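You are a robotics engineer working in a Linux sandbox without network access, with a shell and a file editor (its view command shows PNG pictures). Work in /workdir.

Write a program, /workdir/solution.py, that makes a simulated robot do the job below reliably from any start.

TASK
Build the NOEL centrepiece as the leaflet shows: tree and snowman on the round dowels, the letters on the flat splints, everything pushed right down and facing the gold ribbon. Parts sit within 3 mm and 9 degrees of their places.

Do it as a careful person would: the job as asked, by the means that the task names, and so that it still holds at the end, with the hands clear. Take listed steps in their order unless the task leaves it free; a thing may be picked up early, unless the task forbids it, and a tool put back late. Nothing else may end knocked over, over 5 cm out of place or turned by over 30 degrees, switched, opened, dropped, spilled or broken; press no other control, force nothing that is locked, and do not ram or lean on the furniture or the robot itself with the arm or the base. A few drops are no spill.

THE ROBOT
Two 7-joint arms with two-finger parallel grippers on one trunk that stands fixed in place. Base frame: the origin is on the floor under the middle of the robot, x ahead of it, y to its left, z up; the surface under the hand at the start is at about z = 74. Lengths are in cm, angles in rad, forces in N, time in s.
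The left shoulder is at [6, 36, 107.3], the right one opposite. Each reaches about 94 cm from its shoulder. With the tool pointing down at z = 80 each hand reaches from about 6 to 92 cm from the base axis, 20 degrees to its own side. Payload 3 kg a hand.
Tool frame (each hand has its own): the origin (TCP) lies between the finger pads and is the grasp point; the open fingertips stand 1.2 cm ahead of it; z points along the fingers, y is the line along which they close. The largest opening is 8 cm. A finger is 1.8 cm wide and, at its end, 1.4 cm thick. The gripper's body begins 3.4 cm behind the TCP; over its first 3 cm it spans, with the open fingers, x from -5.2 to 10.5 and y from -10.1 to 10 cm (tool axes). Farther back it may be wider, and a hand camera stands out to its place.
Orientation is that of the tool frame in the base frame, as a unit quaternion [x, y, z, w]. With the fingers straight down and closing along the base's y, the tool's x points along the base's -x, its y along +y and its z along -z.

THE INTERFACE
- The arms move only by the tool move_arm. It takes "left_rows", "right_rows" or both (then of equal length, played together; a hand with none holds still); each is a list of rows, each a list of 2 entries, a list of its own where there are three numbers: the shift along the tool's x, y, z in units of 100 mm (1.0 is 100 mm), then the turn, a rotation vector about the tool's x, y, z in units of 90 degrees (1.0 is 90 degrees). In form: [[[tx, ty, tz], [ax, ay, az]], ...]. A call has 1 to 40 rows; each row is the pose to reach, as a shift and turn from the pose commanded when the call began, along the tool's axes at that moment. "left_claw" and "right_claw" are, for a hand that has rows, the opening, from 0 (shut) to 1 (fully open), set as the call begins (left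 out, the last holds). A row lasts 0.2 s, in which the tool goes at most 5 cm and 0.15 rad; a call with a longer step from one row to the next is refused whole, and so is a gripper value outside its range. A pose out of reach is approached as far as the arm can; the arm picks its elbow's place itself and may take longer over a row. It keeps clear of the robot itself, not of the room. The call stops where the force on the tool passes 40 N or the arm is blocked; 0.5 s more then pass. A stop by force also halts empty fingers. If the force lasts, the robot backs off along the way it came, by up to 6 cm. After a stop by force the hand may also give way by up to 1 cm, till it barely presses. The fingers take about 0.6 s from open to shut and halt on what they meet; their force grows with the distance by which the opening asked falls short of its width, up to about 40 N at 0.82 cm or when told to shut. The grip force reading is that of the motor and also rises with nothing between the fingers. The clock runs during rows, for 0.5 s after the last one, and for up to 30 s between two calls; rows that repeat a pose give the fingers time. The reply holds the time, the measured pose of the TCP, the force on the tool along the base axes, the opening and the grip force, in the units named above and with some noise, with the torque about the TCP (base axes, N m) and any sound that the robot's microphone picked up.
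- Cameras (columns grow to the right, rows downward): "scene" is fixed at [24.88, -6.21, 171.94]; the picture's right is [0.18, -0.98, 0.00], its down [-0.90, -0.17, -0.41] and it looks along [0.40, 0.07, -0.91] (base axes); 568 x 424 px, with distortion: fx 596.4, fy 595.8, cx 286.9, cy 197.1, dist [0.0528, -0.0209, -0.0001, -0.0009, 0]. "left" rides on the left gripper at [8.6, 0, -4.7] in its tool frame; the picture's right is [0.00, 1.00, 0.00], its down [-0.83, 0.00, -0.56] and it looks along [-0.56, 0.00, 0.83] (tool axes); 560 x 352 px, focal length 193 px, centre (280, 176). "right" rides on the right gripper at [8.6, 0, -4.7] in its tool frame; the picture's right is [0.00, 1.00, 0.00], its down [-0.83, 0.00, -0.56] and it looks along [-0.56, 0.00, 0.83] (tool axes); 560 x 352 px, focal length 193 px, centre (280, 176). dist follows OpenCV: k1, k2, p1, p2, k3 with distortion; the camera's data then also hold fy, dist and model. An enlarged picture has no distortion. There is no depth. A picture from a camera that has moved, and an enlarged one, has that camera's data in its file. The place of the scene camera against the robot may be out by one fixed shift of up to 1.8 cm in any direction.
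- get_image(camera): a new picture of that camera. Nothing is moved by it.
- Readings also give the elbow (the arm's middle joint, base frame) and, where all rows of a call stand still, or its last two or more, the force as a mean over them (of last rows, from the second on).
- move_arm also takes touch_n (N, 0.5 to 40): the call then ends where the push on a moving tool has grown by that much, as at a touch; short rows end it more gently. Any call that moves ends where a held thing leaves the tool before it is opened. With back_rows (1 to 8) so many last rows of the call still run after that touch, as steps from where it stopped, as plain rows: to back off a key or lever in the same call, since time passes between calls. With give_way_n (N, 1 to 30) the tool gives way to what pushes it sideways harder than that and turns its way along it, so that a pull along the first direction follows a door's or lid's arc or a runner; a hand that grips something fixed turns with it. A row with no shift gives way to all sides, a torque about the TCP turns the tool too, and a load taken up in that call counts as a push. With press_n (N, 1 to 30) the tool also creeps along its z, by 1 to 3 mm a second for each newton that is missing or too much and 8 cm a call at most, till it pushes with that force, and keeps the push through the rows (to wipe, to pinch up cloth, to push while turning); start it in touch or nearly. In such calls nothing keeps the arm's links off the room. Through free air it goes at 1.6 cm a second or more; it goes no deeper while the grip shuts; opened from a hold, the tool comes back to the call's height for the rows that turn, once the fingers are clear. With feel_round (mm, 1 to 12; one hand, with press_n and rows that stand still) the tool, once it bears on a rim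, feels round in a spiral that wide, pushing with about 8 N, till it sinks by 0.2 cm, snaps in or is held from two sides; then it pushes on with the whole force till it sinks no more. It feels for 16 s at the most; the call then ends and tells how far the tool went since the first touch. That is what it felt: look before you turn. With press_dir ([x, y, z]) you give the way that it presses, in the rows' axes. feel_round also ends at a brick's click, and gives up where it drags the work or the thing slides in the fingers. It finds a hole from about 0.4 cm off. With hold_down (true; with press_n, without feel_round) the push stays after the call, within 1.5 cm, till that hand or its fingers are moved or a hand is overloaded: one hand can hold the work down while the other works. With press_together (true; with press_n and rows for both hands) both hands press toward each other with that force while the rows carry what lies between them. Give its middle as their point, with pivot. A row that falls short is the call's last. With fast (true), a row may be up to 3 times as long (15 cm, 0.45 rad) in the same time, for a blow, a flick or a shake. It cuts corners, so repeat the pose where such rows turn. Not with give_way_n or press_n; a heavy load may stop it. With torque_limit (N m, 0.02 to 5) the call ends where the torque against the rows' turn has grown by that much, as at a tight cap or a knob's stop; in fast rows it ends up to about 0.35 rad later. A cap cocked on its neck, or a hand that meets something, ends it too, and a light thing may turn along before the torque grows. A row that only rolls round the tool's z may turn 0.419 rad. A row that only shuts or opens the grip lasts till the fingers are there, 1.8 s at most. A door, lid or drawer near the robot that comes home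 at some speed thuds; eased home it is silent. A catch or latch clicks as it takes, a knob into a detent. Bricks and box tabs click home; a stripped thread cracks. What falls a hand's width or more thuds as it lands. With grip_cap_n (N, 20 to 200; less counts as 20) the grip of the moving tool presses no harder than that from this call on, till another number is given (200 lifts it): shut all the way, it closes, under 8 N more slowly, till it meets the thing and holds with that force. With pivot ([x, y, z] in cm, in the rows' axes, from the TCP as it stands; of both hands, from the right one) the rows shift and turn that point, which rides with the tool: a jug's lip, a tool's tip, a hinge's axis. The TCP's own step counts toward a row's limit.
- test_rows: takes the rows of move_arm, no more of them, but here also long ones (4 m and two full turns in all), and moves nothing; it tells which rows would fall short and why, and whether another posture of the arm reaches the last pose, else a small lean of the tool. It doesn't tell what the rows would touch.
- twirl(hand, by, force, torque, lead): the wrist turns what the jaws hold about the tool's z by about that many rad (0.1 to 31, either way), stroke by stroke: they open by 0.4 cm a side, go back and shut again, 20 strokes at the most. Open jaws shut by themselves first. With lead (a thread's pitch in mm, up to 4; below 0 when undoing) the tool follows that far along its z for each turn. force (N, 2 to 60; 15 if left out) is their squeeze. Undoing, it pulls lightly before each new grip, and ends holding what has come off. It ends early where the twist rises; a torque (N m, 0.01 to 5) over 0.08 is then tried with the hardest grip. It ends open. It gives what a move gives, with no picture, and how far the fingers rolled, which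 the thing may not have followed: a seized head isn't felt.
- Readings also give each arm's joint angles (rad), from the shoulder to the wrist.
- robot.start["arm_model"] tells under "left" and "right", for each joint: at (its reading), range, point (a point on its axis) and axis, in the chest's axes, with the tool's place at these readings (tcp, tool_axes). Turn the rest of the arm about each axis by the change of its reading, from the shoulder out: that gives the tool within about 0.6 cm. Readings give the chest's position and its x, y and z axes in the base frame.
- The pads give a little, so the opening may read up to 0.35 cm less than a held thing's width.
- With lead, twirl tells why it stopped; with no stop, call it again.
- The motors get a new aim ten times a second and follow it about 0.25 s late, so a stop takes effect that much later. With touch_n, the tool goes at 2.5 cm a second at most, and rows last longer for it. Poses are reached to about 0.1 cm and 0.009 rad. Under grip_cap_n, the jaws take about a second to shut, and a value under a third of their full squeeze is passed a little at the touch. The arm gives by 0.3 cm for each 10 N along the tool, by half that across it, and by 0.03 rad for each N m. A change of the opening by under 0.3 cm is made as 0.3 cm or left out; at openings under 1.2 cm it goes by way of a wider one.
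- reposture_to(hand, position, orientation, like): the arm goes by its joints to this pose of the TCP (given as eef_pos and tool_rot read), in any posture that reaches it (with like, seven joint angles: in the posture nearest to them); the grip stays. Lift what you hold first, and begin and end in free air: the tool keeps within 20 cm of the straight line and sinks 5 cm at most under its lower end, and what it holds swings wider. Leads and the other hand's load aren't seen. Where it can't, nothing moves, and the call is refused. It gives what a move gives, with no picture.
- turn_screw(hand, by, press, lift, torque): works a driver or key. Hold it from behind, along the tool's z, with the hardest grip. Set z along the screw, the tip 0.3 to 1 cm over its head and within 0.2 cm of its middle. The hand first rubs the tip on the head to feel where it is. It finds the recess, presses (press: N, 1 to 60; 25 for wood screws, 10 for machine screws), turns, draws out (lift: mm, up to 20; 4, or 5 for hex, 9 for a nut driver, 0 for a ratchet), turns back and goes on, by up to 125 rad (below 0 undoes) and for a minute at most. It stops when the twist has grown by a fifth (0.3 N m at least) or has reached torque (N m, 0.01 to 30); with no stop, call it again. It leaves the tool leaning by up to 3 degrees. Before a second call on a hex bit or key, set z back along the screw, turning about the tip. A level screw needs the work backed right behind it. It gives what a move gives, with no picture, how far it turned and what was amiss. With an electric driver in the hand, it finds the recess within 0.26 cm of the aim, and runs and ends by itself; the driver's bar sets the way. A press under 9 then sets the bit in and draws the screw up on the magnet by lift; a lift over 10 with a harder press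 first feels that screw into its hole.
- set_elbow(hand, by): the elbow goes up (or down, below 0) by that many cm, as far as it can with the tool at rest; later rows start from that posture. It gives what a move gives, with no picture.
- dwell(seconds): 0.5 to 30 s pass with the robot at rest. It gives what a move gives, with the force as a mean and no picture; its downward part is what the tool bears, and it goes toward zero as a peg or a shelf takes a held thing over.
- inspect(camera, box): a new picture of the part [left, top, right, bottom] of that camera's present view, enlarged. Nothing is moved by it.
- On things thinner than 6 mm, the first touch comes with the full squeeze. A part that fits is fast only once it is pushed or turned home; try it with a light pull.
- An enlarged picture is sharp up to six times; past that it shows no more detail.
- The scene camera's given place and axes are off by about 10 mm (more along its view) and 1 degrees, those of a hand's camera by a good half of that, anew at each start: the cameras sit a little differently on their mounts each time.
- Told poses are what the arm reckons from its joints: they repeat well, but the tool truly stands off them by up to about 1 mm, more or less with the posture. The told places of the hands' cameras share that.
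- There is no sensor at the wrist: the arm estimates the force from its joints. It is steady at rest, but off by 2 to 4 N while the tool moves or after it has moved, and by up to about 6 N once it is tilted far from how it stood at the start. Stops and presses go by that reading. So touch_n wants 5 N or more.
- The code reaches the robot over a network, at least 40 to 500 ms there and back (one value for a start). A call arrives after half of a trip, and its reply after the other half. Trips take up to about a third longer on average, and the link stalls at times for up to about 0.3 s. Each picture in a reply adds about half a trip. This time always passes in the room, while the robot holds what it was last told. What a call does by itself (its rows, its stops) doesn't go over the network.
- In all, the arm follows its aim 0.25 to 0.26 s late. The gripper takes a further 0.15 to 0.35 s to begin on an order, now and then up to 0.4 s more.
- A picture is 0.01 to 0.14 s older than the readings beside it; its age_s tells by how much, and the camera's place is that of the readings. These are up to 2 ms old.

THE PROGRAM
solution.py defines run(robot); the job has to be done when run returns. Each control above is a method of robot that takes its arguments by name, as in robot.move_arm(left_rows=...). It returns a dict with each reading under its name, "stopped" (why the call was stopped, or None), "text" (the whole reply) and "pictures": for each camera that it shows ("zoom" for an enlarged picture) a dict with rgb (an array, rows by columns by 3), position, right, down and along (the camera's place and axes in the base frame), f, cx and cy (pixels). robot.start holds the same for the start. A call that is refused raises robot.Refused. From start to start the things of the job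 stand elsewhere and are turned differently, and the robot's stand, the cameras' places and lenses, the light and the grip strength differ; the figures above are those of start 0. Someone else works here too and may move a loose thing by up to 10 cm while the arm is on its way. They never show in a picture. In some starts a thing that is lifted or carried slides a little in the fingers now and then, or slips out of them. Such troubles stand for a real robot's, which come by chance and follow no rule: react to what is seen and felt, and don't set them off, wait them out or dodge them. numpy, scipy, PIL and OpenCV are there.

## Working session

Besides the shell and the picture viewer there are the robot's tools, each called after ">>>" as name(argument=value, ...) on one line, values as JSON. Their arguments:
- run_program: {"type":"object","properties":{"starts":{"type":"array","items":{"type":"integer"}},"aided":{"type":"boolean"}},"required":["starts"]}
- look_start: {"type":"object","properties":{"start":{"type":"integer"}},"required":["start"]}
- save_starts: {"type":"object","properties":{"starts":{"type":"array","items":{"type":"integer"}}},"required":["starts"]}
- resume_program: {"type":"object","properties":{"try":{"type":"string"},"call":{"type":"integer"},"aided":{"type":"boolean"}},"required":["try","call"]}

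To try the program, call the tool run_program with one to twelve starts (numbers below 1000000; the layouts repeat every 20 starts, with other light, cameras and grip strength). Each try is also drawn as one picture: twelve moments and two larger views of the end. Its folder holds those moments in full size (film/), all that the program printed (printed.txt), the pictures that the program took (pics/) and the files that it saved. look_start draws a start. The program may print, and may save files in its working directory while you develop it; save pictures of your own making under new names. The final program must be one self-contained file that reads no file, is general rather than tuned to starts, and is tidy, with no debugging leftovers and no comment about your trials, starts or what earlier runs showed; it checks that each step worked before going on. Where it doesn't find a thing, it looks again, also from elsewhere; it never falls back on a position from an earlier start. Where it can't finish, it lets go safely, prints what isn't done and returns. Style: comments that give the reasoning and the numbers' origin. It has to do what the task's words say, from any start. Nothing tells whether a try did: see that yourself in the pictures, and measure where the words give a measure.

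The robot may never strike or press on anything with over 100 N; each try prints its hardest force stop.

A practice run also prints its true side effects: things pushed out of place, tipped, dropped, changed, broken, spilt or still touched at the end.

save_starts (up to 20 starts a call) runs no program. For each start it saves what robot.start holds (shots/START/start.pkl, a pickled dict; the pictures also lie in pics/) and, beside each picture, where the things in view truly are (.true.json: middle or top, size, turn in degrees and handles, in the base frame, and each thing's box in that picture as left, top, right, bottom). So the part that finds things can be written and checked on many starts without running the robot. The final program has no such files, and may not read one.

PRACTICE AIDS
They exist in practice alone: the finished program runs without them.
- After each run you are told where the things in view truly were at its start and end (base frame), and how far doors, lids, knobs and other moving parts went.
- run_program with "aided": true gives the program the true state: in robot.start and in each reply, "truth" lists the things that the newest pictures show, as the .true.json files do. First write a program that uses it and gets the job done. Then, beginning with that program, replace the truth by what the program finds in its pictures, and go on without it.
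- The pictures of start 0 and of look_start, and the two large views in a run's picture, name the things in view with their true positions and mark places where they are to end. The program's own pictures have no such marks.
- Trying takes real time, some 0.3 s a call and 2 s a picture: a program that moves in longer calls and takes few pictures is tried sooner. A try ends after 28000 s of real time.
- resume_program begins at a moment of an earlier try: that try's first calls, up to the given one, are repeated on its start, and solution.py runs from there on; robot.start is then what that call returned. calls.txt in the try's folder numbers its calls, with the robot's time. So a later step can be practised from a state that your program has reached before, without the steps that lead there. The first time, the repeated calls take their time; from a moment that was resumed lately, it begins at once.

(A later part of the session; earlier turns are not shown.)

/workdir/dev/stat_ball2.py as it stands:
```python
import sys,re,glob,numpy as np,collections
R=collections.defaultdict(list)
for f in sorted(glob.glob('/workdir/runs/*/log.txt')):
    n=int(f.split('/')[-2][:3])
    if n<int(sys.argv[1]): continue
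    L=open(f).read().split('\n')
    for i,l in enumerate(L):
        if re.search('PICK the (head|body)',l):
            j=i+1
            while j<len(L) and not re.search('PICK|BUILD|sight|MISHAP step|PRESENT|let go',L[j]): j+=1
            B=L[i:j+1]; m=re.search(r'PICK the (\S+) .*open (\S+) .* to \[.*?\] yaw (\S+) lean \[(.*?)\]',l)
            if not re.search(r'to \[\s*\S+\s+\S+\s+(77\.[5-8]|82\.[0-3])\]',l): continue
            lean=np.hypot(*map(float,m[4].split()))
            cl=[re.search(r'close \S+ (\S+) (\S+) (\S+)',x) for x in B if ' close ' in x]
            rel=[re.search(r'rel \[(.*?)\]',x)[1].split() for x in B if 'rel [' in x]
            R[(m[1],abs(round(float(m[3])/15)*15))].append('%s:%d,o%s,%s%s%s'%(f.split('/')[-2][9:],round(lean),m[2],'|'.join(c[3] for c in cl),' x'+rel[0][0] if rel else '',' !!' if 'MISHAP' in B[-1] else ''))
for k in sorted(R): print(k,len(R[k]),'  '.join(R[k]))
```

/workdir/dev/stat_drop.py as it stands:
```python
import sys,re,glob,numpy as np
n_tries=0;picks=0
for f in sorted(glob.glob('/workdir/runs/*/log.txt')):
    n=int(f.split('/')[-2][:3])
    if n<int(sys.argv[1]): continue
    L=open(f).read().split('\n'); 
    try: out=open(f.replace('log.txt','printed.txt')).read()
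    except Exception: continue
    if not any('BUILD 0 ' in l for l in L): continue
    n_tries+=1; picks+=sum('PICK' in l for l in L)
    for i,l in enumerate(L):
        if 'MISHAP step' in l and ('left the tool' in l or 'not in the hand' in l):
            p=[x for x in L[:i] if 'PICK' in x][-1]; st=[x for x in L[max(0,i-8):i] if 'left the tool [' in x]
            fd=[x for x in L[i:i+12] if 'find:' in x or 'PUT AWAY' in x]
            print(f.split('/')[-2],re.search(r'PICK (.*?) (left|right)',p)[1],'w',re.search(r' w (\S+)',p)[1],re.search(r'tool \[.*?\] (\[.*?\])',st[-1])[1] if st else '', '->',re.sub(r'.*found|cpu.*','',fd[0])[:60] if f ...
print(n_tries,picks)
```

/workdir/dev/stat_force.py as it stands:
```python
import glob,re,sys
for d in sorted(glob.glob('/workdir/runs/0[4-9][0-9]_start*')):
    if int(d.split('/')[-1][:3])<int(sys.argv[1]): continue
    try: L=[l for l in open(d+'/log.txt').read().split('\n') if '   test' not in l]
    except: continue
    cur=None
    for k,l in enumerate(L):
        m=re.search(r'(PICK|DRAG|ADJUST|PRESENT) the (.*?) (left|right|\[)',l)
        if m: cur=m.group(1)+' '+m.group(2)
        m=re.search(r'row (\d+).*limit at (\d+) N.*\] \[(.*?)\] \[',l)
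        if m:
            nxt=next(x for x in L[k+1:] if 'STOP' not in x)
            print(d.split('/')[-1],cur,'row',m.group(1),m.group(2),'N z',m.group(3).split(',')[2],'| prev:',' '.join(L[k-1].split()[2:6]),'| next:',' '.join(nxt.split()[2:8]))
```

>>> run_program(starts=[145,146,147,148,149,150,151,152])

```text
start 145: the program ran to its end; ended at 1768 s after 1442 calls; force stops 0; side effects: none; picture: runs/065_start145/film.png
truly, at the start (base frame, cm): round bamboo dowel middle [54.1, 28.9, 80.4], turned -90.0 degrees; round bamboo dowel middle [54.1, 25.0, 80.4], turned -90.0 degrees; largest green tree tier middle [45.8, 19.0, 75.9], turned -90.0 degrees; large green tree tier middle [55.8, 39.1, 75.6], turned -83.0 degrees; small green tree tier middle [36.5, 38.5, 75.8], turned -12.0 degrees; smallest green tree tier middle [37.5, 20.4, 75.9], turned 84.0 degrees; gold tree star middle [54.2, 17.0, 77.1], turned -90.0 degrees; snowman body middle [54.0, -11.1, 77.1], turned 20.0 degrees; snowman head middle [53.9, -35.3, 76.6], turned 39.0 degrees; black snowman hat middle [45.7, -35.3, 75.9], turned -113.0 degrees; red letter n middle [44.8, -29.3, 78.0], turned -90.0 degrees; red letter o middle [36.3, -20.3, 78.0], turned -90.0 degrees; red letter e middle [39.8, -35.9, 78.0], turned -83.0 degrees; red letter l middle [42.8, -21.4, 78.0], turned -121.0 degrees; centrepiece leaflet middle [71.4, 4.7, 87.3], turned -92.0 degrees; white foam plinth middle [40.8, 0.0, 76.3], turned -90.0 degrees
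truly, at the end (base frame, cm): flat bamboo splint middle [37.3, -9.1, 77.2], turned 90.0 degrees; largest green tree tier middle [43.4, 7.2, 78.7], turned -19.0 degrees; large green tree tier middle [43.4, 7.2, 80.7], turned -169.0 degrees; small green tree tier middle [43.4, 7.2, 82.7], turned -149.0 degrees; smallest green tree tier middle [43.4, 7.2, 84.7], turned 58.0 degrees; gold tree star middle [43.4, 7.2, 87.9], turned -90.0 degrees; snowman body middle [43.4, -7.2, 79.9], turned -90.0 degrees; snowman head middle [42.9, -7.2, 83.9], turned -90.0 degrees; black snowman hat middle [43.4, -7.2, 86.7], turned 112.0 degrees; red letter n middle [37.2, 8.8, 80.8], turned -90.0 degrees; red letter o middle [37.3, 2.5, 80.8], turned -90.0 degrees; red letter e middle [37.3, -3.5, 80.8], turned -90.0 degrees; red letter l middle [37.2, -9.1, 80.8], turned -90.0 degrees
The centrepiece is built.

start 146: the program ran to its end; ended at 1636 s after 1435 calls; force stops 1, the hardest at 40 N; side effects: none; picture: runs/065_start146/film.png
truly, at the start (base frame, cm): round bamboo dowel middle [59.1, 18.9, 80.4], turned -90.0 degrees; round bamboo dowel middle [59.1, 15.0, 80.4], turned -90.0 degrees; largest green tree tier middle [50.8, 9.0, 75.9], turned -90.0 degrees; large green tree tier middle [46.0, 18.2, 75.9], turned -90.0 degrees; small green tree tier middle [34.9, 22.7, 75.9], turned -46.0 degrees; smallest green tree tier middle [45.3, 12.4, 75.9], turned 108.0 degrees; gold tree star middle [59.2, 7.0, 77.1], turned -90.0 degrees; snowman body middle [59.2, -26.5, 77.1], turned -90.0 degrees; snowman head middle [46.8, -36.8, 76.6], turned 67.0 degrees; black snowman hat middle [62.1, -35.4, 75.9], turned -19.0 degrees; red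 letter n middle [53.0, -41.4, 78.0], turned 78.0 degrees; red letter o middle [43.6, -29.0, 78.0], turned 34.0 degrees; red letter e middle [35.7, -38.6, 78.0], turned 90.0 degrees; red letter l middle [51.8, -30.2, 78.0], turned 177.0 degrees; white foam plinth middle [45.8, -10.0, 76.3], turned -90.0 degrees; centrepiece work board middle [48.8, -10.0, 75.6], turned -90.0 degrees
truly, at the end (base frame, cm): flat bamboo splint middle [42.3, -19.0, 77.2], turned 90.0 degrees; largest green tree tier middle [48.4, -2.8, 78.7], turned -105.0 degrees; large green tree tier middle [48.4, -2.8, 80.7], turned -131.0 degrees; small green tree tier middle [48.4, -2.7, 82.7], turned -90.0 degrees; smallest green tree tier middle [48.4, -2.8, 84.7], turned 74.0 degrees; gold tree star middle [48.4, -2.7, 87.9], turned -89.0 degrees; snowman body middle [48.5, -17.1, 79.9], turned -90.0 degrees; snowman head middle [47.9, -17.1, 83.9], turned -90.0 degrees; black snowman hat middle [48.4, -17.1, 86.7], turned 69.0 degrees; red letter n middle [42.2, -1.1, 80.8], turned -90.0 degrees; red letter o middle [42.2, -7.4, 80.8], turned 90.0 degrees; red letter e middle [42.3, -13.4, 80.8], turned -90.0 degrees; red letter l middle [42.3, -19.0, 80.8], turned -90.0 degrees
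The centrepiece is built.

start 147: the program ran to its end; ended at 2012 s after 1806 calls; force stops 1, the hardest at 40 N; side effects: none; picture: runs/065_start147/film.png
truly, at the start (base frame, cm): round bamboo dowel middle [54.1, 23.9, 80.4], turned -90.0 degrees; round bamboo dowel middle [54.1, 20.0, 80.4], turned -90.0 degrees; largest green tree tier middle [45.8, 14.0, 75.9], turned -90.0 degrees; large green tree tier middle [41.7, 25.4, 75.9], turned 173.0 degrees; small green tree tier middle [32.7, 34.2, 75.5], turned -129.0 degrees; smallest green tree tier middle [37.6, 16.3, 75.9], turned 170.0 degrees; gold tree star middle [54.2, 12.0, 77.1], turned -90.0 degrees; snowman body middle [66.1, -31.5, 76.2], turned -68.0 degrees; snowman head middle [53.7, -29.5, 76.6], turned -90.0 degrees; black snowman hat middle [35.1, -33.6, 75.9], turned -22.0 degrees; red letter n middle [47.4, -38.6, 78.0], turned 26.0 degrees; red letter o middle [36.3, -25.3, 78.0], turned -90.0 degrees; red letter e middle [38.4, -40.9, 78.0], turned 159.0 degrees; red letter l middle [46.0, -26.7, 78.0], turned 88.0 degrees; centrepiece leaflet middle [71.7, 0.0, 87.3], turned -86.0 degrees; white foam plinth middle [40.8, -5.0, 76.3], turned -90.0 degrees
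truly, at the end (base frame, cm): largest green tree tier middle [43.4, 2.3, 78.7], turned -111.0 degrees; large green tree tier middle [43.4, 2.3, 80.7], turned 139.0 degrees; small green tree tier middle [43.4, 2.3, 82.7], turned 161.0 degrees; smallest green tree tier middle [43.4, 2.3, 84.7], turned 151.0 degrees; gold tree star middle [43.4, 2.3, 87.9], turned -90.0 degrees; snowman body middle [43.4, -12.1, 79.9], turned -90.0 degrees; snowman head middle [42.9, -12.1, 83.9], turned -90.0 degrees; black snowman hat middle [43.4, -12.1, 86.7], turned -171.0 degrees; red letter n middle [37.2, 3.9, 80.8], turned -90.0 degrees; red letter o middle [37.3, -2.5, 80.8], turned 90.0 degrees; red letter e middle [37.3, -8.4, 80.8], turned -90.0 degrees; red letter l middle [37.2, -14.1, 80.8], turned -90.0 degrees
the body: it is turned
the L: it is not in the hand
the E: stopped in row 15 (right hand): the held thing left the tool; the commanded pose is now the measured one
The centrepiece is built.

start 148: the program ran to its end; ended at 1890 s after 1716 calls; force stops 0; side effects: none; picture: runs/065_start148/film.png
truly, at the start (base frame, cm): round bamboo dowel middle [64.1, 33.9, 80.4], turned -90.0 degrees; round bamboo dowel middle [64.1, 30.0, 80.4], turned -90.0 degrees; largest green tree tier middle [55.8, 24.0, 75.9], turned -90.0 degrees; large green tree tier middle [37.6, 37.6, 75.6], turned -125.0 degrees; small green tree tier middle [50.5, 37.4, 75.9], turned -5.0 degrees; smallest green tree tier middle [48.7, 28.5, 75.9], turned -139.0 degrees; gold tree star middle [63.8, 0.1, 77.1], turned -12.0 degrees; snowman body middle [62.9, -11.2, 77.1], turned -11.0 degrees; snowman head middle [68.8, -24.8, 76.6], turned 114.0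 degrees; black snowman hat middle [47.2, -30.6, 75.9], turned 18.0 degrees; red letter n middle [61.0, -30.3, 78.0], turned 162.0 degrees; red letter o middle [46.3, -15.4, 78.0], turned -90.0 degrees; red letter e middle [53.4, -28.4, 78.0], turned 179.0 degrees; red letter l middle [54.6, -13.5, 78.0], turned 141.0 degrees; centrepiece leaflet middle [84.4, 5.3, 87.3], turned -95.0 degrees; white foam plinth middle [50.8, 5.0, 76.3], turned -90.0 degrees
truly, at the end (base frame, cm): flat bamboo splint middle [47.2, -4.2, 77.2], turned 90.0 degrees; largest green tree tier middle [53.4, 12.2, 78.7], turned -112.0 degrees; large green tree tier middle [53.4, 12.1, 80.7], turned 138.0 degrees; small green tree tier middle [53.4, 12.2, 82.7], turned -29.0 degrees; smallest green tree tier middle [53.4, 12.1, 84.7], turned 178.0 degrees; gold tree star middle [53.4, 12.1, 87.9], turned -90.0 degrees; snowman body middle [53.4, -2.3, 79.9], turned -90.0 degrees; snowman head middle [52.8, -2.3, 83.9], turned -90.0 degrees; black snowman hat middle [53.4, -2.3, 86.7], turned 27.0 degrees; red letter n middle [47.1, 13.8, 80.8], turned -90.0 degrees; red letter o middle [47.2, 7.5, 80.8], turned -90.0 degrees; red letter e middle [47.2, 1.4, 80.8], turned -90.0 degrees; red letter l middle [47.2, -4.2, 80.8], turned -90.0 degrees
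the body: it is turned
the body: it is turned
the E: stopped in row 13 (right hand): the held thing left the tool; the commanded pose is now the measured one
The centrepiece is built.

start 149: the program ran to its end; ended at 1602 s after 1474 calls; force stops 0; side effects: none; picture: runs/065_start149/film.png
truly, at the start (base frame, cm): round bamboo dowel middle [59.1, 18.9, 80.4], turned -90.0 degrees; round bamboo dowel middle [59.3, 15.1, 80.4], turned -90.0 degrees; largest green tree tier middle [50.8, 9.0, 75.9], turned -90.0 degrees; large green tree tier middle [33.2, 23.6, 75.7], turned 72.0 degrees; small green tree tier middle [33.3, 2.4, 75.8], turned 25.0 degrees; smallest green tree tier middle [42.8, 8.8, 75.9], turned -90.0 degrees; gold tree star middle [59.2, 7.0, 77.1], turned -90.0 degrees; snowman body middle [60.1, -20.2, 77.1], turned 91.0 degrees; snowman head middle [63.7, -40.7, 76.6], turned 2.0 degrees; black snowman hat middle [43.3, -38.2, 75.9], turned 43.0 degrees; red letter n middle [51.1, -35.1, 78.0], turned -178.0 degrees; red letter o middle [37.4, -30.9, 78.0], turned 178.0 degrees; red letter e middle [36.1, -41.3, 78.0], turned -66.0 degrees; red letter l middle [49.8, -30.2, 78.0], turned -90.0 degrees; white foam plinth middle [45.8, -10.0, 76.3], turned -90.0 degrees; centrepiece work board middle [48.8, -10.0, 75.6], turned -90.0 degrees
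truly, at the end (base frame, cm): flat bamboo splint middle [42.3, 0.7, 77.2], turned -90.0 degrees; flat bamboo splint middle [42.2, -19.0, 77.2], turned -91.0 degrees; largest green tree tier middle [48.4, -2.7, 78.7], turned -107.0 degrees; large green tree tier middle [48.4, -2.7, 80.7], turned 131.0 degrees; small green tree tier middle [48.4, -2.7, 82.7], turned -94.0 degrees; smallest green tree tier middle [48.4, -2.7, 84.7], turned -29.0 degrees; gold tree star middle [48.4, -2.7, 87.9], turned -90.0 degrees; snowman body middle [48.5, -17.1, 79.9], turned -90.0 degrees; snowman head middle [47.9, -17.1, 83.9], turned -88.0 degrees; black snowman hat middle [48.4, -17.1, 86.7], turned 134.0 degrees; red letter n middle [42.2, -1.1, 80.8], turned -90.0 degrees; red letter o middle [42.3, -7.3, 80.8], turned 90.0 degrees; red letter e middle [42.2, -13.3, 80.8], turned -90.0 degrees; red letter l middle [42.2, -19.0, 80.8], turned -90.0 degrees
the head: it is turned
The centrepiece is built.

start 150: the program ran to its end; ended at 2352 s after 1496 calls; force stops 0; side effects: none; picture: runs/065_start150/film.png
truly, at the start (base frame, cm): round bamboo dowel middle [64.1, 33.9, 80.4], turned -90.0 degrees; round bamboo dowel middle [64.3, 30.1, 80.4], turned -90.0 degrees; largest green tree tier middle [55.8, 24.0, 75.9], turned -90.0 degrees; large green tree tier middle [40.2, 31.9, 75.9], turned 99.0 degrees; small green tree tier middle [41.0, 10.5, 75.9], turned -95.0 degrees; smallest green tree tier middle [48.7, 28.8, 75.9], turned -75.0 degrees; gold tree star middle [71.2, 27.4, 76.2], turned 59.0 degrees; snowman body middle [75.4, -25.0, 76.2], turned 8.0 degrees; snowman head middle [63.6, -19.5, 76.6], turned -90.0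 degrees; black snowman hat middle [61.3, -27.9, 75.9], turned 154.0 degrees; red letter n middle [53.3, -24.5, 78.0], turned 94.0 degrees; red letter o middle [46.3, -15.4, 78.0], turned -90.0 degrees; red letter e middle [44.7, -22.7, 78.0], turned 147.0 degrees; red letter l middle [50.9, -16.9, 78.0], turned 17.0 degrees; centrepiece leaflet middle [82.6, 2.0, 87.3], turned -89.0 degrees; white foam plinth middle [50.8, 5.0, 76.3], turned -90.0 degrees
truly, at the end (base frame, cm): flat bamboo splint middle [47.1, -4.1, 77.2], turned 90.0 degrees; largest green tree tier middle [53.3, 12.2, 78.7], turned -113.0 degrees; large green tree tier middle [53.3, 12.2, 80.7], turned 15.0 degrees; small green tree tier middle [53.3, 12.2, 82.7], turned -165.0 degrees; smallest green tree tier middle [53.3, 12.2, 84.7], turned -135.0 degrees; gold tree star middle [53.3, 12.2, 87.9], turned -90.0 degrees; snowman body middle [53.3, -2.2, 79.9], turned -90.0 degrees; snowman head middle [52.7, -2.2, 83.9], turned -90.0 degrees; black snowman hat middle [53.3, -2.2, 86.7], turned 113.0 degrees; red letter n middle [47.1, 13.9, 80.8], turned -90.0 degrees; red letter o middle [47.1, 7.5, 80.8], turned -90.0 degrees; red letter e middle [47.1, 1.6, 80.8], turned -90.0 degrees; red letter l middle [47.2, -4.2, 80.8], turned -90.0 degrees
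the body: it is turned
the head: it is turned
The centrepiece is built.

start 151: the program ran to its end; ended at 2293 s after 1902 calls; force stops 0; side effects: none; picture: runs/065_start151/film.png
truly, at the start (base frame, cm): round bamboo dowel middle [59.1, 28.9, 80.4], turned -90.0 degrees; round bamboo dowel middle [59.3, 25.1, 80.4], turned -90.0 degrees; flat bamboo splint middle [39.3, 31.8, 76.5], turned -90.0 degrees; flat bamboo splint middle [39.3, 26.6, 76.5], turned -90.0 degrees; flat bamboo splint middle [39.3, 24.0, 76.5], turned -90.0 degrees; largest green tree tier middle [50.8, 19.0, 75.9], turned -90.0 degrees; large green tree tier middle [34.9, 16.2, 75.9], turned 63.0 degrees; small green tree tier middle [62.8, 33.5, 75.9], turned -44.0 degrees; smallest green tree tier middle [47.0, 24.6, 75.9], turned 89.0 degrees; gold tree star middle [59.2, 17.0, 77.1], turned -90.0 degrees; snowman body middle [57.9, -12.0, 77.1], turned 65.0 degrees; snowman head middle [59.4, -25.1, 76.6], turned -146.0 degrees; black snowman hat middle [60.7, -31.1, 75.9], turned -90.0 degrees; red letter n middle [49.8, -29.4, 78.0], turned -90.0 degrees; red letter o middle [45.2, -21.0, 78.0], turned -26.0 degrees; red letter e middle [45.7, -29.1, 78.0], turned -98.0 degrees
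truly, at the end (base frame, cm): flat bamboo splint middle [42.2, 2.6, 77.2], turned -89.0 degrees; flat bamboo splint middle [42.2, -3.4, 77.2], turned -90.0 degrees; flat bamboo splint middle [42.2, -9.0, 77.2], turned 90.0 degrees; largest green tree tier middle [48.3, 7.2, 78.7], turned -88.0 degrees; large green tree tier middle [48.3, 7.2, 80.7], turned 65.0 degrees; small green tree tier middle [48.3, 7.2, 82.7], turned -44.0 degrees; smallest green tree tier middle [48.3, 7.2, 84.7], turned 136.0 degrees; gold tree star middle [48.3, 7.2, 87.9], turned -89.0 degrees; snowman body middle [48.4, -7.1, 79.9], turned -90.0 degrees; snowman head middle [47.8, -7.1, 83.9], turned -90.0 degrees; black snowman hat middle [48.4, -7.1, 86.7], turned -59.0 degrees; red letter n middle [42.1, 8.9, 80.8], turned -90.0 degrees; red letter o middle [42.2, 2.6, 80.8], turned -90.0 degrees; red letter e middle [42.2, -3.3, 80.8], turned -90.0 degrees; red letter l middle [42.2, -9.1, 80.8], turned -90.0 degrees
the N: stopped in row 8 (right hand): the held thing left the tool; the commanded pose is now the measured one
The centrepiece is built.

start 152: the program ran to its end; ended at 1753 s after 1529 calls; force stops 0; side effects: none; picture: runs/065_start152/film.png
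truly, at the start (base frame, cm): round bamboo dowel middle [64.1, 33.9, 80.4], turned -90.0 degrees; round bamboo dowel middle [64.1, 30.0, 80.4], turned -90.0 degrees; flat bamboo splint middle [44.3, 29.0, 76.5], turned -90.0 degrees; largest green tree tier middle [55.8, 24.0, 75.9], turned -90.0 degrees; large green tree tier middle [50.0, 30.6, 75.9], turned 171.0 degrees; small green tree tier middle [64.1, 41.1, 75.9], turned 153.0 degrees; smallest green tree tier middle [47.8, 23.8, 75.9], turned -90.0 degrees; gold tree star middle [64.2, 22.0, 77.1], turned -90.0 degrees; snowman body middle [62.3, -8.5, 77.1], turned 4.0 degrees; snowman head middle [51.0, -30.8, 76.6], turned -79.0 degrees; black snowman hat middle [67.6, -27.3, 75.9], turned -20.0 degrees; red letter n middle [53.4, -22.8, 78.0], turned 71.0 degrees; red letter o middle [43.1, -15.9, 78.0], turned 149.0 degrees; red letter e middle [42.2, -31.3, 78.0], turned 168.0 degrees; red letter l middle [53.4, -16.3, 78.0], turned -123.0 degrees; white foam plinth middle [50.8, 5.0, 76.3], turned -90.0 degrees
truly, at the end (base frame, cm): largest green tree tier middle [53.4, 12.3, 78.7], turned -152.0 degrees; large green tree tier middle [53.4, 12.3, 80.7], turned 106.0 degrees; small green tree tier middle [53.4, 12.3, 82.7], turned 106.0 degrees; smallest green tree tier middle [53.4, 12.3, 84.7], turned -119.0 degrees; gold tree star middle [53.4, 12.3, 87.9], turned -90.0 degrees; snowman body middle [53.4, -2.1, 79.9], turned -90.0 degrees; snowman head middle [52.9, -2.1, 83.9], turned -90.0 degrees; black snowman hat middle [53.4, -2.1, 86.7], turned -4.0 degrees; red letter n middle [47.2, 13.9, 80.8], turned -90.0 degrees; red letter o middle [47.3, 7.6, 80.8], turned -90.0 degrees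; red letter e middle [47.3, 1.5, 80.8], turned -90.0 degrees; red letter l middle [47.2, -4.1, 80.8], turned -90.0 degrees
the body: it is not in the hand
The centrepiece is built.
```

```bash
cd /workdir; cp -r dev/src dev/src_ctx19a; cd dev; python3 stat_drop.py 065 | tail -30; python3 stat_force.py 065 | tail; python3 stat_ball2.py 065 | tail -30; grep -h "MISHAP" ../runs/065_*/log.txt | cut -c1-150
```

```text
065_start147 the L w 1.6 [45.97, -28.05, 80.28] ->  [('the L', [45.8, -26.6, 77.9], 0)]  BUILT
065_start147 the E w 2.0 [35.05, -18.74, 91.24] ->  [('the E', [33.2, -24.2, 77.1], 90)]  BUILT
065_start148 the E w 2.0 [46.24, -7.33, 91.23] ->  [('the E', [53.2, -11.6, 76.5], 100)]  BUILT
065_start151 the N w 2.0 [48.16, -18.59, 95.55] ->  [('the N', [49.9, -15.0, 77.5], 59)]  BUILT
065_start152 the body w 5.0 [60.76, -6.45, 90.81] ->  [('the body', [60.8, -6.4, 77.1], 0)]  BUILT
8 164
065_start146 PICK hat row 2 40 N z  76.96 | prev: refit the hat True | next: close 1.87 True 1.95 2.2
065_start147 PICK small tier row 3 40 N z  76.23 | prev: refit the small tier | next: close 2.95 True 2.95 2.8
('body', 0) 3 146:0,o6.4,1.2 x-0.04  147:0,o6.4,1.0 x0.02  152:0,o6.4,1.3 x-0.05
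('body', 45) 5 145:11,o6.4,2.5 x-0.07  148:0,o6.4,4.7 x-0.18  149:0,o6.4,1.9 x0.05  150:11,o6.4,1.5 x0.03  151:11,o6.4,1.1 x-0.
('body', 90) 1 152:12,o6.4,1.4 x-0.05
('head', 0) 5 145:0,o5.3,2.2 x0.13  147:12,o5.3,2.6 x-0.02  148:0,o5.3,3.0 x-0.01  149:0,o5.3,1.4 x0.17  150:12,o5.3,2.2 x-0.07
('head', 45) 2 151:11,o4.7,2.9 x-0.  152:0,o5.3,4.0 x0.03
('head', 180) 1 146:0,o5.3,3.1 x-0.
1284  1431   MISHAP in_hand it is not in the hand
1284  1431   MISHAP pick it is not in the hand
1284  1431   MISHAP pick it is not in the hand
1284  1431   MISHAP step it is not in the hand
1481  1661    sight MISHAP 
1481  1661   MISHAP sight stopped in row 15 (right hand): the held thing left the tool; the commanded pose is now the measured one
1481  1661   MISHAP insert stopped in row 15 (right hand): the held thing left the tool; the commanded pose is now the measured one
1481  1661   MISHAP step stopped in row 15 (right hand): the held thing left the tool; the commanded pose is now the measured one
1370  1504    sight MISHAP 
1370  1504   MISHAP sight stopped in row 13 (right hand): the held thing left the tool; the commanded pose is now the measured one
1370  1504   MISHAP insert stopped in row 13 (right hand): the held thing left the tool; the commanded pose is now the measured one
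1370  1504   MISHAP step stopped in row 13 (right hand): the held thing left the tool; the commanded pose is now the measured one
1085  1174    sight MISHAP 
1085  1174   MISHAP sight stopped in row 8 (right hand): the held thing left the tool; the commanded pose is now the measured one
1085  1174   MISHAP insert stopped in row 8 (right hand): the held thing left the tool; the commanded pose is now the measured one
1085  1174   MISHAP step stopped in row 8 (right hand): the held thing left the tool; the commanded pose is now the measured one
 541   630   MISHAP in_hand it is not in the hand
 541   630   MISHAP insert it is not in the hand
 541   630   MISHAP step it is not in the hand
```

View /workdir/runs/065_start147/film.png

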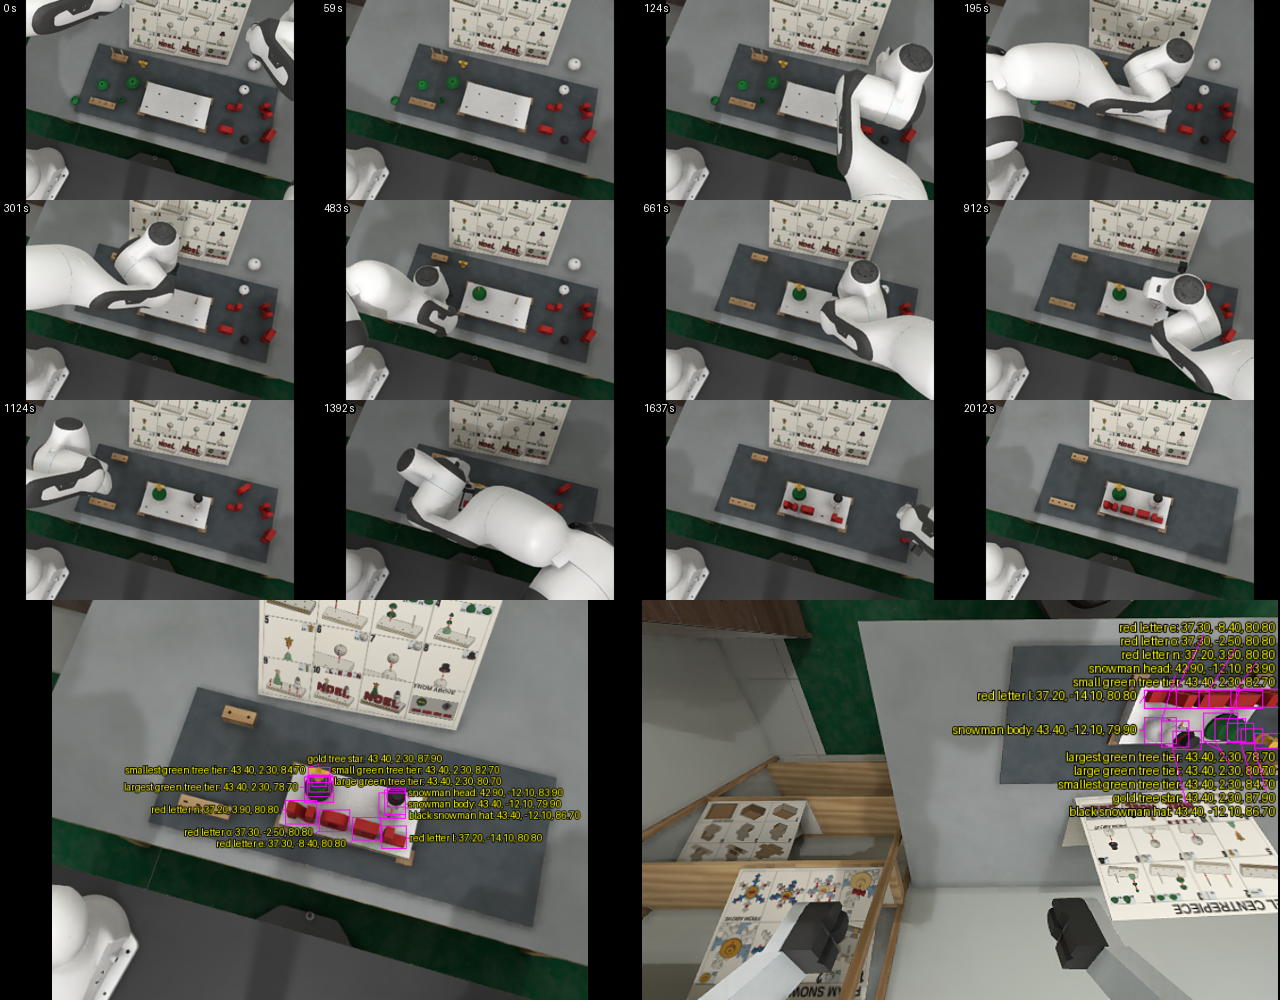

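```bash
cd /workdir/dev; wc -l src/*.py; sed -n 1,420p src/g_job.py
```

```text
    86 src/a_head.py
   147 src/b_shape.py
    71 src/b_yparts.py
   193 src/c_view.py
   141 src/c_wsearch.py
   124 src/c_xplinth.py
   215 src/d_arm.py
    64 src/d_hand.py
   405 src/e_bench.py
   249 src/f_plan.py
   720 src/g_job.py
  2415 total
# ---------------------------------------------------------------- the job

BERTH = 1.5  # what the hand and its load keep from all things on their way
HOVER = 6.0  # from here the camera shows a part with its neighbours
TOUCH_FORCE = 8.0  # twice the error of the force reading
# Hand poses for calibration, over the plinth: x, y to the arm's side, z, yaw to that side, pitch.
# Turns about all axes tell the camera's place on the hand from the plinth's place.
CALIBRATION = ((-8, 9, 17, 0, 0), (0, 5, 17, 1.2, 0), (3, 0, 16, 0, 0.3), (-1, -9, 16, -0.2, 0),
               (-7, 0, 16, 0, -0.35), (0, -5, 17, -1.3, 0), (2, 0, 17, -2.9, 0))
# Where to aim again after a miss, along and across the pads. Along them the camera has to judge
# distance, and errs twice as much. A slot takes its splint from 0.9 mm off, or 2 mm lengthwise.
NUDGES = ((0, 0), (0.1, 0.06), (-0.1, -0.06), (0.1, -0.06), (-0.1, 0.06), (0, 0), (0.2, 0), (-0.2, 0))
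MOST_STEPS = 20  # for one part: a ball may take four to be stood up, and roll off again


def viewpoint(target, yaw, back, height, lean=(0, 0, 0)):
    """The tool pose that has the camera so far back from and over a target."""
    tool = tool_pose((0, 0, 0), yaw, lean)
    return shifted(tool, target + turn(EZ * yaw) @ (-back, 0, height) - apply(tool, MOUNT[:3, 3]))


def around(points, margin):
    """The points, each moved out by a margin along every axis."""
    return (np.reshape(points, (-1, 1, 3)) + margin * np.vstack([np.eye(3), -np.eye(3)])).reshape(-1, 3)


def bulk(arm, load):
    """Points all over a hand and its load, in the tool frame."""
    if not load:
        return hand_points(arm.width, FULL_OPENING)
    return np.vstack([hand_points(arm.width, load.grip.width), apply(load.pose, load.part.shape.skin)])


class Job:
    def __init__(self, robot):
        self.arms = []
        self.arms += [Arm(robot, name, self.arms) for name in ("left", "right")]
        self.bench, self.active = None, self.arms[0]

    # ------------------------------------------------------------ getting about

    def route(self, arm, start, goal, load, relief):
        """Up, across as low as is clear, and down."""
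        points = bulk(arm, load)
        path = [start, *arm.between(start, [goal], 1.0, 0.08)]
        height = BERTH + max(p[2, 3] + relief.rise(apply(p, points), BERTH) for p in path)
        return [at_height(p, max(p[2, 3], height)) for p in (start, goal)]

    def over(self, arm, goal):
        """The way from here to a goal, or to as near over it as is clear."""
        return self.route(arm, arm.aim, goal, arm.load, self.bench.relief())

    def park(self, arm):
        """Puts a hand high and out to its side, where the other arm never needs the room.
        A load stays over the board."""
        home = tool_pose((54, 26 * arm.side, 106) if arm.load else (38, 54 * arm.side, 122))
        if gap(arm.aim, home)[0] > 2:
            way = self.over(arm, home) if self.bench else (at_height(arm.aim, 108), home)
            arm.attempt(*way if arm.reaches(*way) else [at_height(arm.aim, 112)])
        if arm.twist() > 0.45 or gap(arm.aim, home)[0] > 2:
            arm.untwist(home)
        if gap(arm.aim, home)[0] > 2:
            raise Mishap(f"the {arm.name} arm can't get out of the way")

    def travel(self, arm, goal, **options):
        """Goes the way over to a goal, from a fresh posture if the present one would meet a joint's stop.
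        The way is never quite the planned one, so it may use half of the plan's margin to a shut elbow."""
        for _ in ("as it is", "afresh"):
            if arm.reaches(*self.over(arm, goal), least_stretch=21.75):
                return arm.move(*self.over(arm, goal), **options)
            self.park(arm)
        raise Mishap("it is out of reach")

    def call(self, arm):
        """Makes room for an arm."""
        self.active = arm
        for other in self.arms:
            if other is not arm or arm.twist() > 0.75 and not arm.load:
                self.park(other)

    # ------------------------------------------------------------ looking

    def call_to_look(self, arm):
        """Calls an empty hand and opens it wide in free air: the fingers would hide the middle of its view."""
        self.call(arm)
        if self.bench and arm.width < FULL_OPENING - 0.5:
            arm.move(*self.over(arm, arm.aim))
            arm.move(arm.aim, opening=FULL_OPENING)

    def find_plinth(self):
        for x, y in ((36, 24), (46, 20), (30, 30)):
            for arm in self.arms:
                arm.move(at_height(arm.aim, 112), tool_pose((x, y * arm.side, 112)))
            plinth = guess_plinth([arm.picture() for arm in self.arms])
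            if plinth is not None:
                yield plinth

    def calibrate(self, arm, plinth):
        """Finds the camera's mount and white from the plinth's holes. Returns the plinth's pose, or None."""
        self.call(arm)
        views, pixels = [], []
        for x, y, z, yaw, pitch in CALIBRATION:
            goal = tool_pose(plinth[:3, 3] + (x, y * arm.side, z), yaw * arm.side, EY * pitch)
            if arm.reaches(goal):
                arm.move(goal)
                views.append(arm.picture(around(apply(plinth, PLINTH.corners * (1, 1, 0)), 0.5)))
        # The plinth's outline looks the same from both ends; its holes don't.
        flips = [(p, [match_holes(view, p) for view in views]) for p in (plinth, plinth @ pose(axes=turn(EZ * np.pi)))]
        plinth, matches = max(flips, key=lambda flip: sum(score for _, score in flip[1]))
        pixels = [holes for holes, _ in matches]
        if np.isfinite(pixels).sum() < 2 * 20:
            return None
        mount, plinth, miss = calibrate(views, pixels, plinth)
        if miss > 0.08:
            return None
        arm.mount, arm.gains = mount, white_gains(views, plinth)
        return plinth

    def nearest_arm(self, point):
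        return min(self.arms, key=lambda arm: np.linalg.norm(arm.shoulder - point))

    def look_round(self, arm, target, back=14, height=30, turned=0.0, points=None):
        """Views of a place from four sides: wide ones, or enlarged to some points."""
        self.call_to_look(arm)
        views, outward = [], unit(np.cross(EZ, target - arm.shoulder))
        for yaw in (-3.0, -1.55, 0, 1.4):
            # A lean moves the wrist 7 cm from or to the shoulder, and the lens is wide enough for it.
            for lean in (0, 0.35, -0.35):
                goal = viewpoint(target, (yaw + turned) * arm.side, back, height, outward * lean)
                way = self.over(arm, goal) if self.bench else [at_height(arm.aim, goal[2, 3]), goal]
                if arm.reaches(*way):
                    arm.move(*way)
                    views.append(arm.panorama() if points is None else arm.picture(points))
                    break
        return views

    def prepare(self):
        """Calibrates both cameras on the plinth, and finds everything else with them."""
        for guess in self.find_plinth():
            views, plinths = [], []
            for arm in self.arms:
                plinths.append(self.calibrate(arm, guess))
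                if plinths[-1] is None:
                    break
                views += self.look_round(arm, apply(plinths[-1], (4, 0, BOARD_TOP)) + EY * 23 * arm.side)
            else:
                self.bench = Bench(pose(np.mean(plinths, 0)[:3, 3], plinths[0][:3, :3]))
                self.bench.find(views)
                return
        raise Mishap("the plinth was not found")

    def find_missing(self):
        """Looks for what is missing: where it was last, then all over, from new sides each time.
        Returns whether all is found."""
        bench = self.bench
        sides = [apply(bench.frame, (4, y, BOARD_TOP)) for y in (23, -23, 0)]
        rounds = ((0, 14, 28), (0.5, 10, 22), (-0.5, 16, 34))
        for (turned, back, height), side in itertools.product(rounds, (None, *sides)):
            missing = [thing for thing in bench.things if thing.pose is None]
            last = [np.r_[thing.last_place[:2], sides[0][2]] for thing in missing if thing.last_place is not None]
            for target in last[:1] if side is None else [side] * bool(missing):
                bench.find(self.look_round(self.nearest_arm(target), target, back, height, turned))
        return all(thing.pose is not None for thing in bench.things)

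    def circle(self, arm, part):
        """Close views of a part from four sides, low enough to show a ball's beads."""
        return self.look_round(arm, part.place(), 11, 13, points=around(apply(part.pose, part.shape.corners), 1.0))

    def study(self, part):
        """Looks at a loose part closely, and searches anew if it isn't as it seemed from afar."""
        bench, place = self.bench, part.place()
        arm = self.nearest_arm(place)
        views = self.circle(arm, part)
        if len(views) < 2:
            return
        placed, score = bench.refined(part, part.pose, views)
        if score > 1.4 * bench.SURE:
            part.pose = bench.settled(part, placed)
            return
        views = self.look_round(arm, place, 9, 18)
        part.lose()
        bench.find(views)
        if part.pose is None:
            part.mirages.append(place)
            raise Mishap("it is not where it seemed to be")

    def views_of(self, arm, points, tool):
        """Close views of points from both sides of a tool pose, and from more nearly above. The arm
        keeps its posture, so its small errors are the same in these views as in the work that follows."""
        views = []
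        for x, y in ((0, 4), (-6, 0), (0, -4)):
            way = self.over(arm, shifted(tool, (tool[:3, :2] @ (x, y)) * (1, 1, 0)))
            if arm.reaches(*way):
                arm.move(*way)
                views.append(arm.picture(points))
        return views

    def in_hand(self, arm, rises=(0,)):
        """The pose of the held part in the tool frame. It may have ridden up by one of the rises,
        or else have sunk by its weight, or have slid or turned between the pads."""
        part, grip, last = arm.load
        if not arm.holds():
            raise Mishap("it is not in the hand")
        view = arm.picture(around(apply(arm.measured @ last, part.shape.corners), 1.0))
        # The pads give by 1 mm for each 10 N. A rigid part gets the same leeway in its width as
        # foam does, or the blur of its edges would pass for a change of distance.
        squash = min((arm.width + 0.01 * arm.squeeze) / grip.width, 1) if part.foam else 1
        pads = pose(EZ * PAD_MIDDLE)
        turns = [EY * 0, EY * 0.2, EY * -0.2] + [EZ * 0.25, EZ * -0.25] * (part.shape.paint == "white")
        guesses = [shifted(view.tool @ last, EZ * rise) for rise in (*rises, -0.5, -1)]
        # A stick is so thin that it looks the same anywhere along the line of sight, and at any lean towards it.
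        leaning = 0.03 if part.shape is DOWEL else 0.06
        if part.stances:
            guesses += [view.tool @ pads @ pose((x, 0, z), turn(turned)) @ inverse(pads) @ last
                        for turned, x, z in itertools.product(turns, (0, 0.6, -0.6), (0, 0.6, -0.6, 1.2, -1.2))]
        held, best, full = last, 0, None
        for count, guess in enumerate(guesses, 1):
            placed, score, seen = self.bench.fit(
                part, guess, [view], spread=(0.15, 0.08, 0.12, 0.02, leaning, 0.05), axes=view.tool[:3, :3],
                pivot=apply(inverse(last), EZ * PAD_MIDDLE), squash=(squash, 0.04), slack=1e-3)
            full = full or seen
            if full < 2.5 * part.shape.radius:  # its neighbours hide it
                break
            # A pose that hides the part behind the fingers has few edges to get wrong.
            merit = score * min(1.2 * seen / full, 1) - 0.06 * (count > len(rises))
            if merit > best + 0.01:
                held, best = inverse(view.tool) @ placed, merit
            if count >= len(rises) and best > (0.88 if part.shape.paint in ("red", "wood") else 0.72):
                break
        else:
            if best < 0.3:
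                raise Mishap("it can't be made out in the hand")
        distance, angle = gap(held, last)
        if distance > 0.3 or angle > 0.1:
            arm.load = Load(part, grip, held)
        # The squash draws a slot that is off the middle of the grip towards it.
        return pose(held[:3, 3] * (1, squash, 1), held[:3, :3])

    def sight(self, arm, part, hover):
        """Where a part's hole opens, or its peg ends, as this hand sees it."""
        bench, peg = self.bench, part.peg
        mouth = apply(bench.frame, part.seat + EZ * part.depth)
        views = self.views_of(arm, around(mouth, 2.5 if peg else 1.5), hover)
        if peg:
            placed, score, seen = bench.fit(peg, peg.pose, views, spread=(0.3, 0.3, 0.1, 0.03, 0.03, 0.05),
                                            pivot=EZ * peg.height, slack=0.02)
            if seen > 1 and score < 0.3:
                peg.lose()
                peg.done = False
                raise Mishap(f"{peg.name} is not in its place")
            peg.pose = placed
            return apply(placed, EZ * peg.height)
        seen = [hole_near(view, mouth) for view in views]
        return np.mean([point for point in seen if point is not None] or [mouth], 0)

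    def examine(self, part):
        """Looks at a part on its seat from the front. It is done if it sits as it should."""
        bench, guess = self.bench, part.pose
        for arm, yaw in itertools.product(sorted(self.arms, key=lambda arm: arm is not self.active), (0, 0.6, -0.6)):
            self.call_to_look(arm)
            views = self.views_of(arm, around(apply(guess, part.shape.corners), 1.0),
                                  viewpoint(part.place(), yaw, 11, 13))
            if len(views) > 1:
                break
        fits = [bench.fit(part, shifted(guess, EZ * z), views, spread=(0.25, 0.25, 0.3, 0.05, 0.05, 0.15), slack=0.02)
                for z in np.arange(0, part.slide + 1.1, 0.5)]
        placed, score, _ = max(fits, key=lambda entry: entry[1])
        part.done = False
        placed, closer = bench.refined(part, placed, views + (self.circle(arm, part) if part.ball else []))
        if max(score, closer) > 1.2 * bench.SURE:
            part.pose = placed
        else:
            part.lose()
        if part.pose is None or not bench.threaded(part):
            raise Mishap("it is not on its seat")
        faults = bench.faults(part)
        part.done = not faults
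        if faults:
            print(f"{part.name}: it is " + " and ".join(faults))

    # ------------------------------------------------------------ handling

    def feasible(self, plans, limit=np.inf):
        """The best of the plans that its arm can follow all the way."""
        tried = []
        for plan in plans:
            arm, part = plan.arm, plan.part
            grasp, release = plan.start @ plan.grip.tool, shifted(plan.goal @ plan.grip.tool, EZ * plan.rise)
            if plan.cost > limit or len(tried) == 15:
                break
            if any(other is arm and gap(grasp, a)[1] + gap(release, b)[1] < 0.2 for other, a, b in tried):
                continue
            tried.append((arm, grasp, release))
            self.call(arm)
            load = Load(part, plan.grip, inverse(plan.grip.tool))
            hover = shifted(release, EZ * (part.depth + 4 - plan.rise))
            if arm.reaches(*self.over(arm, shifted(grasp, EZ * HOVER)), grasp,
                           *self.route(arm, grasp, hover, load, self.bench.relief(part)), release):
                return plan
        return None

    def detour(self, planner, limit):
        """A plan that stands a part elsewhere, from where it can be seated."""
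        part = planner.part
        grasps = planner.grasps(part.pose, part.grips + (part.spares if part.fallen() else []))
        for spot in planner.free_spots():
            firsts = filter(None, (planner.plans(grasps, [goal]) for goal in planner.stood_on(spot)))
            legs = [(first, planner.to_seat(first[0].goal)) for first in firsts]
            for first, second in sorted(filter(all, legs), key=lambda leg: leg[0][0].cost + 2 * leg[1][0].cost)[:3]:
                plan = first[0].cost < limit and self.feasible(second, limit) and self.feasible(first, limit)
                if plan:
                    return plan
        return None

    def clearing(self, part, limit):
        """A plan that takes the neighbour away that hinders the fingers most."""
        options = []
        for other in self.bench.loose_near(part, 12):
            planner = Planner(self.bench, self.arms, part, other)
            cost = next((plan.cost for plan in itertools.chain(planner.to_seat(part.pose), planner.rescues())), np.inf)
            if cost <= limit:
                options.append((cost, np.linalg.norm(other.place() - part.place()), other))
        for _, distance, other in sorted(options, key=lambda option: option[:2]):
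            mover = Planner(self.bench, self.arms, other)
            goals = [goal for spot in mover.free_spots(8) if np.linalg.norm(spot - part.place()) > max(distance + 3, 10)
                     for goal in mover.stood_on(spot)]
            plan = self.feasible(mover.plans(mover.grasps(other.pose, other.grips), goals), limit)
            if plan:
                return plan
        return None

    def shifting(self, planner):
        """A plan that lays a part in the open, where more grips have room, as it lies now."""
        part = planner.part
        spots = [spot for spot in planner.free_spots() if np.linalg.norm(spot - part.place()) > 5]
        goals = [part.shape.set_on(spot, axes) for spot in spots for axes in turns_about_z(part.pose[:3, :3], 8)]
        return self.feasible(planner.plans(planner.grasps(part.pose, part.grips + part.spares)[:40], goals, 1.0))

    def next_step(self, part):
        """The plan that seats a part. Where that is tight or out of reach, one that makes it much easier, or None."""
        planner = Planner(self.bench, self.arms, part)
        # A ball has to stand before it is sure which way up it is, and it won't come off without its dowel.
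        if part.ball and part.fallen():
            return self.detour(planner, 100) or self.feasible(planner.rolls())
        plan = self.feasible(planner.to_seat(part.pose))
        if plan and (plan.cost < 3.2 or part.moved):
            return plan
        most = plan.cost - 1.2 if plan else 100
        for limit in sorted({min(most, 5), most}):  # an easy way of any kind goes before a tight one
            better = (self.feasible(planner.relays(), limit) or part.stances and self.detour(planner, limit)
                      or self.clearing(part, limit))
            if better:
                return better
        return plan or (None if part.moved else self.shifting(planner))

    def approach(self, plan):
        """Brings the open fingers round a part."""
        arm, part, grip, bench = plan.arm, plan.part, plan.grip, self.bench
        part.pose = plan.start
        self.call(arm)
        self.travel(arm, shifted(part.pose @ grip.tool, EZ * HOVER), opening=plan.opening)
        # Someone may have moved things meanwhile: look before going down, and again before closing.
        wide, views = arm.picture(), [arm.picture(around(apply(part.pose, part.shape.corners), 1.5))]
        there = [bench.refit(other, [wide], False) for other in bench.loose_near(part, 14)]
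        if not all([*there, bench.threaded(part) or bench.refit(part, views)]):
            raise Mishap("something has been moved")
        grasp = part.pose @ grip.tool
        # From so near, things are known twice as well as when the grip was chosen.
        if Planner(bench, [arm], part).has_room(grasp, grip, plan.opening, Relief([(part.shape, part.pose)], 0), 0.5):
            arm.move(at_height(grasp, arm.aim[2, 3]), shifted(grasp, EZ * 4))
            if not arm.attempt(grasp, step=0.5, touch_n=TOUCH_FORCE) or arm.measured[2, 3] < grasp[2, 3] + 0.2:
                return
        part.forgo(grip)
        raise Mishap("the fingers have no room")

    def take(self, plan):
        """Closes on a part, anew until the grip is steady and central: a ball may dodge the pads."""
        arm, part, grip = plan.arm, plan.part, plan.grip
        shut = grip.shut
        for tries_left in reversed(range(5 if shut else 1)):
            if not self.bench.refit(part, [arm.picture(around(apply(part.pose, part.shape.corners), 0.8))]):
                raise Mishap("it has moved")
            shift = (part.pose @ grip.tool - arm.measured)[:3, 3] * (1, 1, 0)
            if np.linalg.norm(shift) > 0.08:
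                arm.move(shifted(arm.aim, shift), step=0.3)
            # A lying stick is lower than a picture is exact: its grips stop short of it.
            if not part.stances and np.linalg.norm(apply(grip.tool, EZ * PAD_MIDDLE)[:2]) > 0.5:
                arm.attempt(arm.aim @ pose(EZ * 0.8), step=0.04, touch_n=TOUCH_FORCE)
            stood, steady = part.pose, arm.close(shut, grip.width)
            # The jaws centre the part and square it to the pads.
            slid = (inverse(arm.measured) @ stood @ grip.tool)[:3, 3] * (1, 0, 1)
            arm.load = Load(part, grip, pose(slid) @ inverse(grip.tool))
            part.lose()
            held = self.in_hand(arm) if arm.holds() or not tries_left else arm.load.pose
            # Foam yields at 2 to 3 N. Where it holds the fingers off their aim with more, they hunt later on:
            # ask for less. A ball would slide all the sooner for that.
            held_off = arm.width > shut + 0.05 and arm.squeeze > 3.4 and grip.width - shut > 0.4 and not part.ball
            if not tries_left or steady and not held_off and arm.holds() and abs((held @ grip.tool)[0, 3]) < 0.5:
                return
            if held_off:
                shut = min(shut + 0.15 * (grip.width - grip.shut), grip.width - 0.22)
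            arm.claw(plan.opening)
            part.pose, arm.load = shifted(stood, (arm.measured @ held - stood)[:3, 3] * (1, 1, 0)), None

    def pick(self, plan):
        arm = plan.arm
        self.approach(plan)
        if not plan.part.fallen() and plan.part.pose[2, 3] < self.bench.frame[2, 3] - 1:
            plan.part.origin = plan.part.pose
        self.take(plan)
        arm.move(shifted(arm.aim, EZ * 3), step=0.5, touch_n=2 * TOUCH_FORCE)
        arm.move(*self.over(arm, arm.aim))
        self.in_hand(arm)

    def present(self, giver):
        """Holds a part out for the other hand. Returns that hand's plan and where it has to grasp."""
        part, grip, _ = giver.load
        planner, back, refused = Planner(self.bench, self.arms, part), pose(EZ * -STAND_OFF), set()
        for _ in range(5):  # it may slide on the way, and the robot has its own idea of how near its hands may come
            self.park(giver)
```

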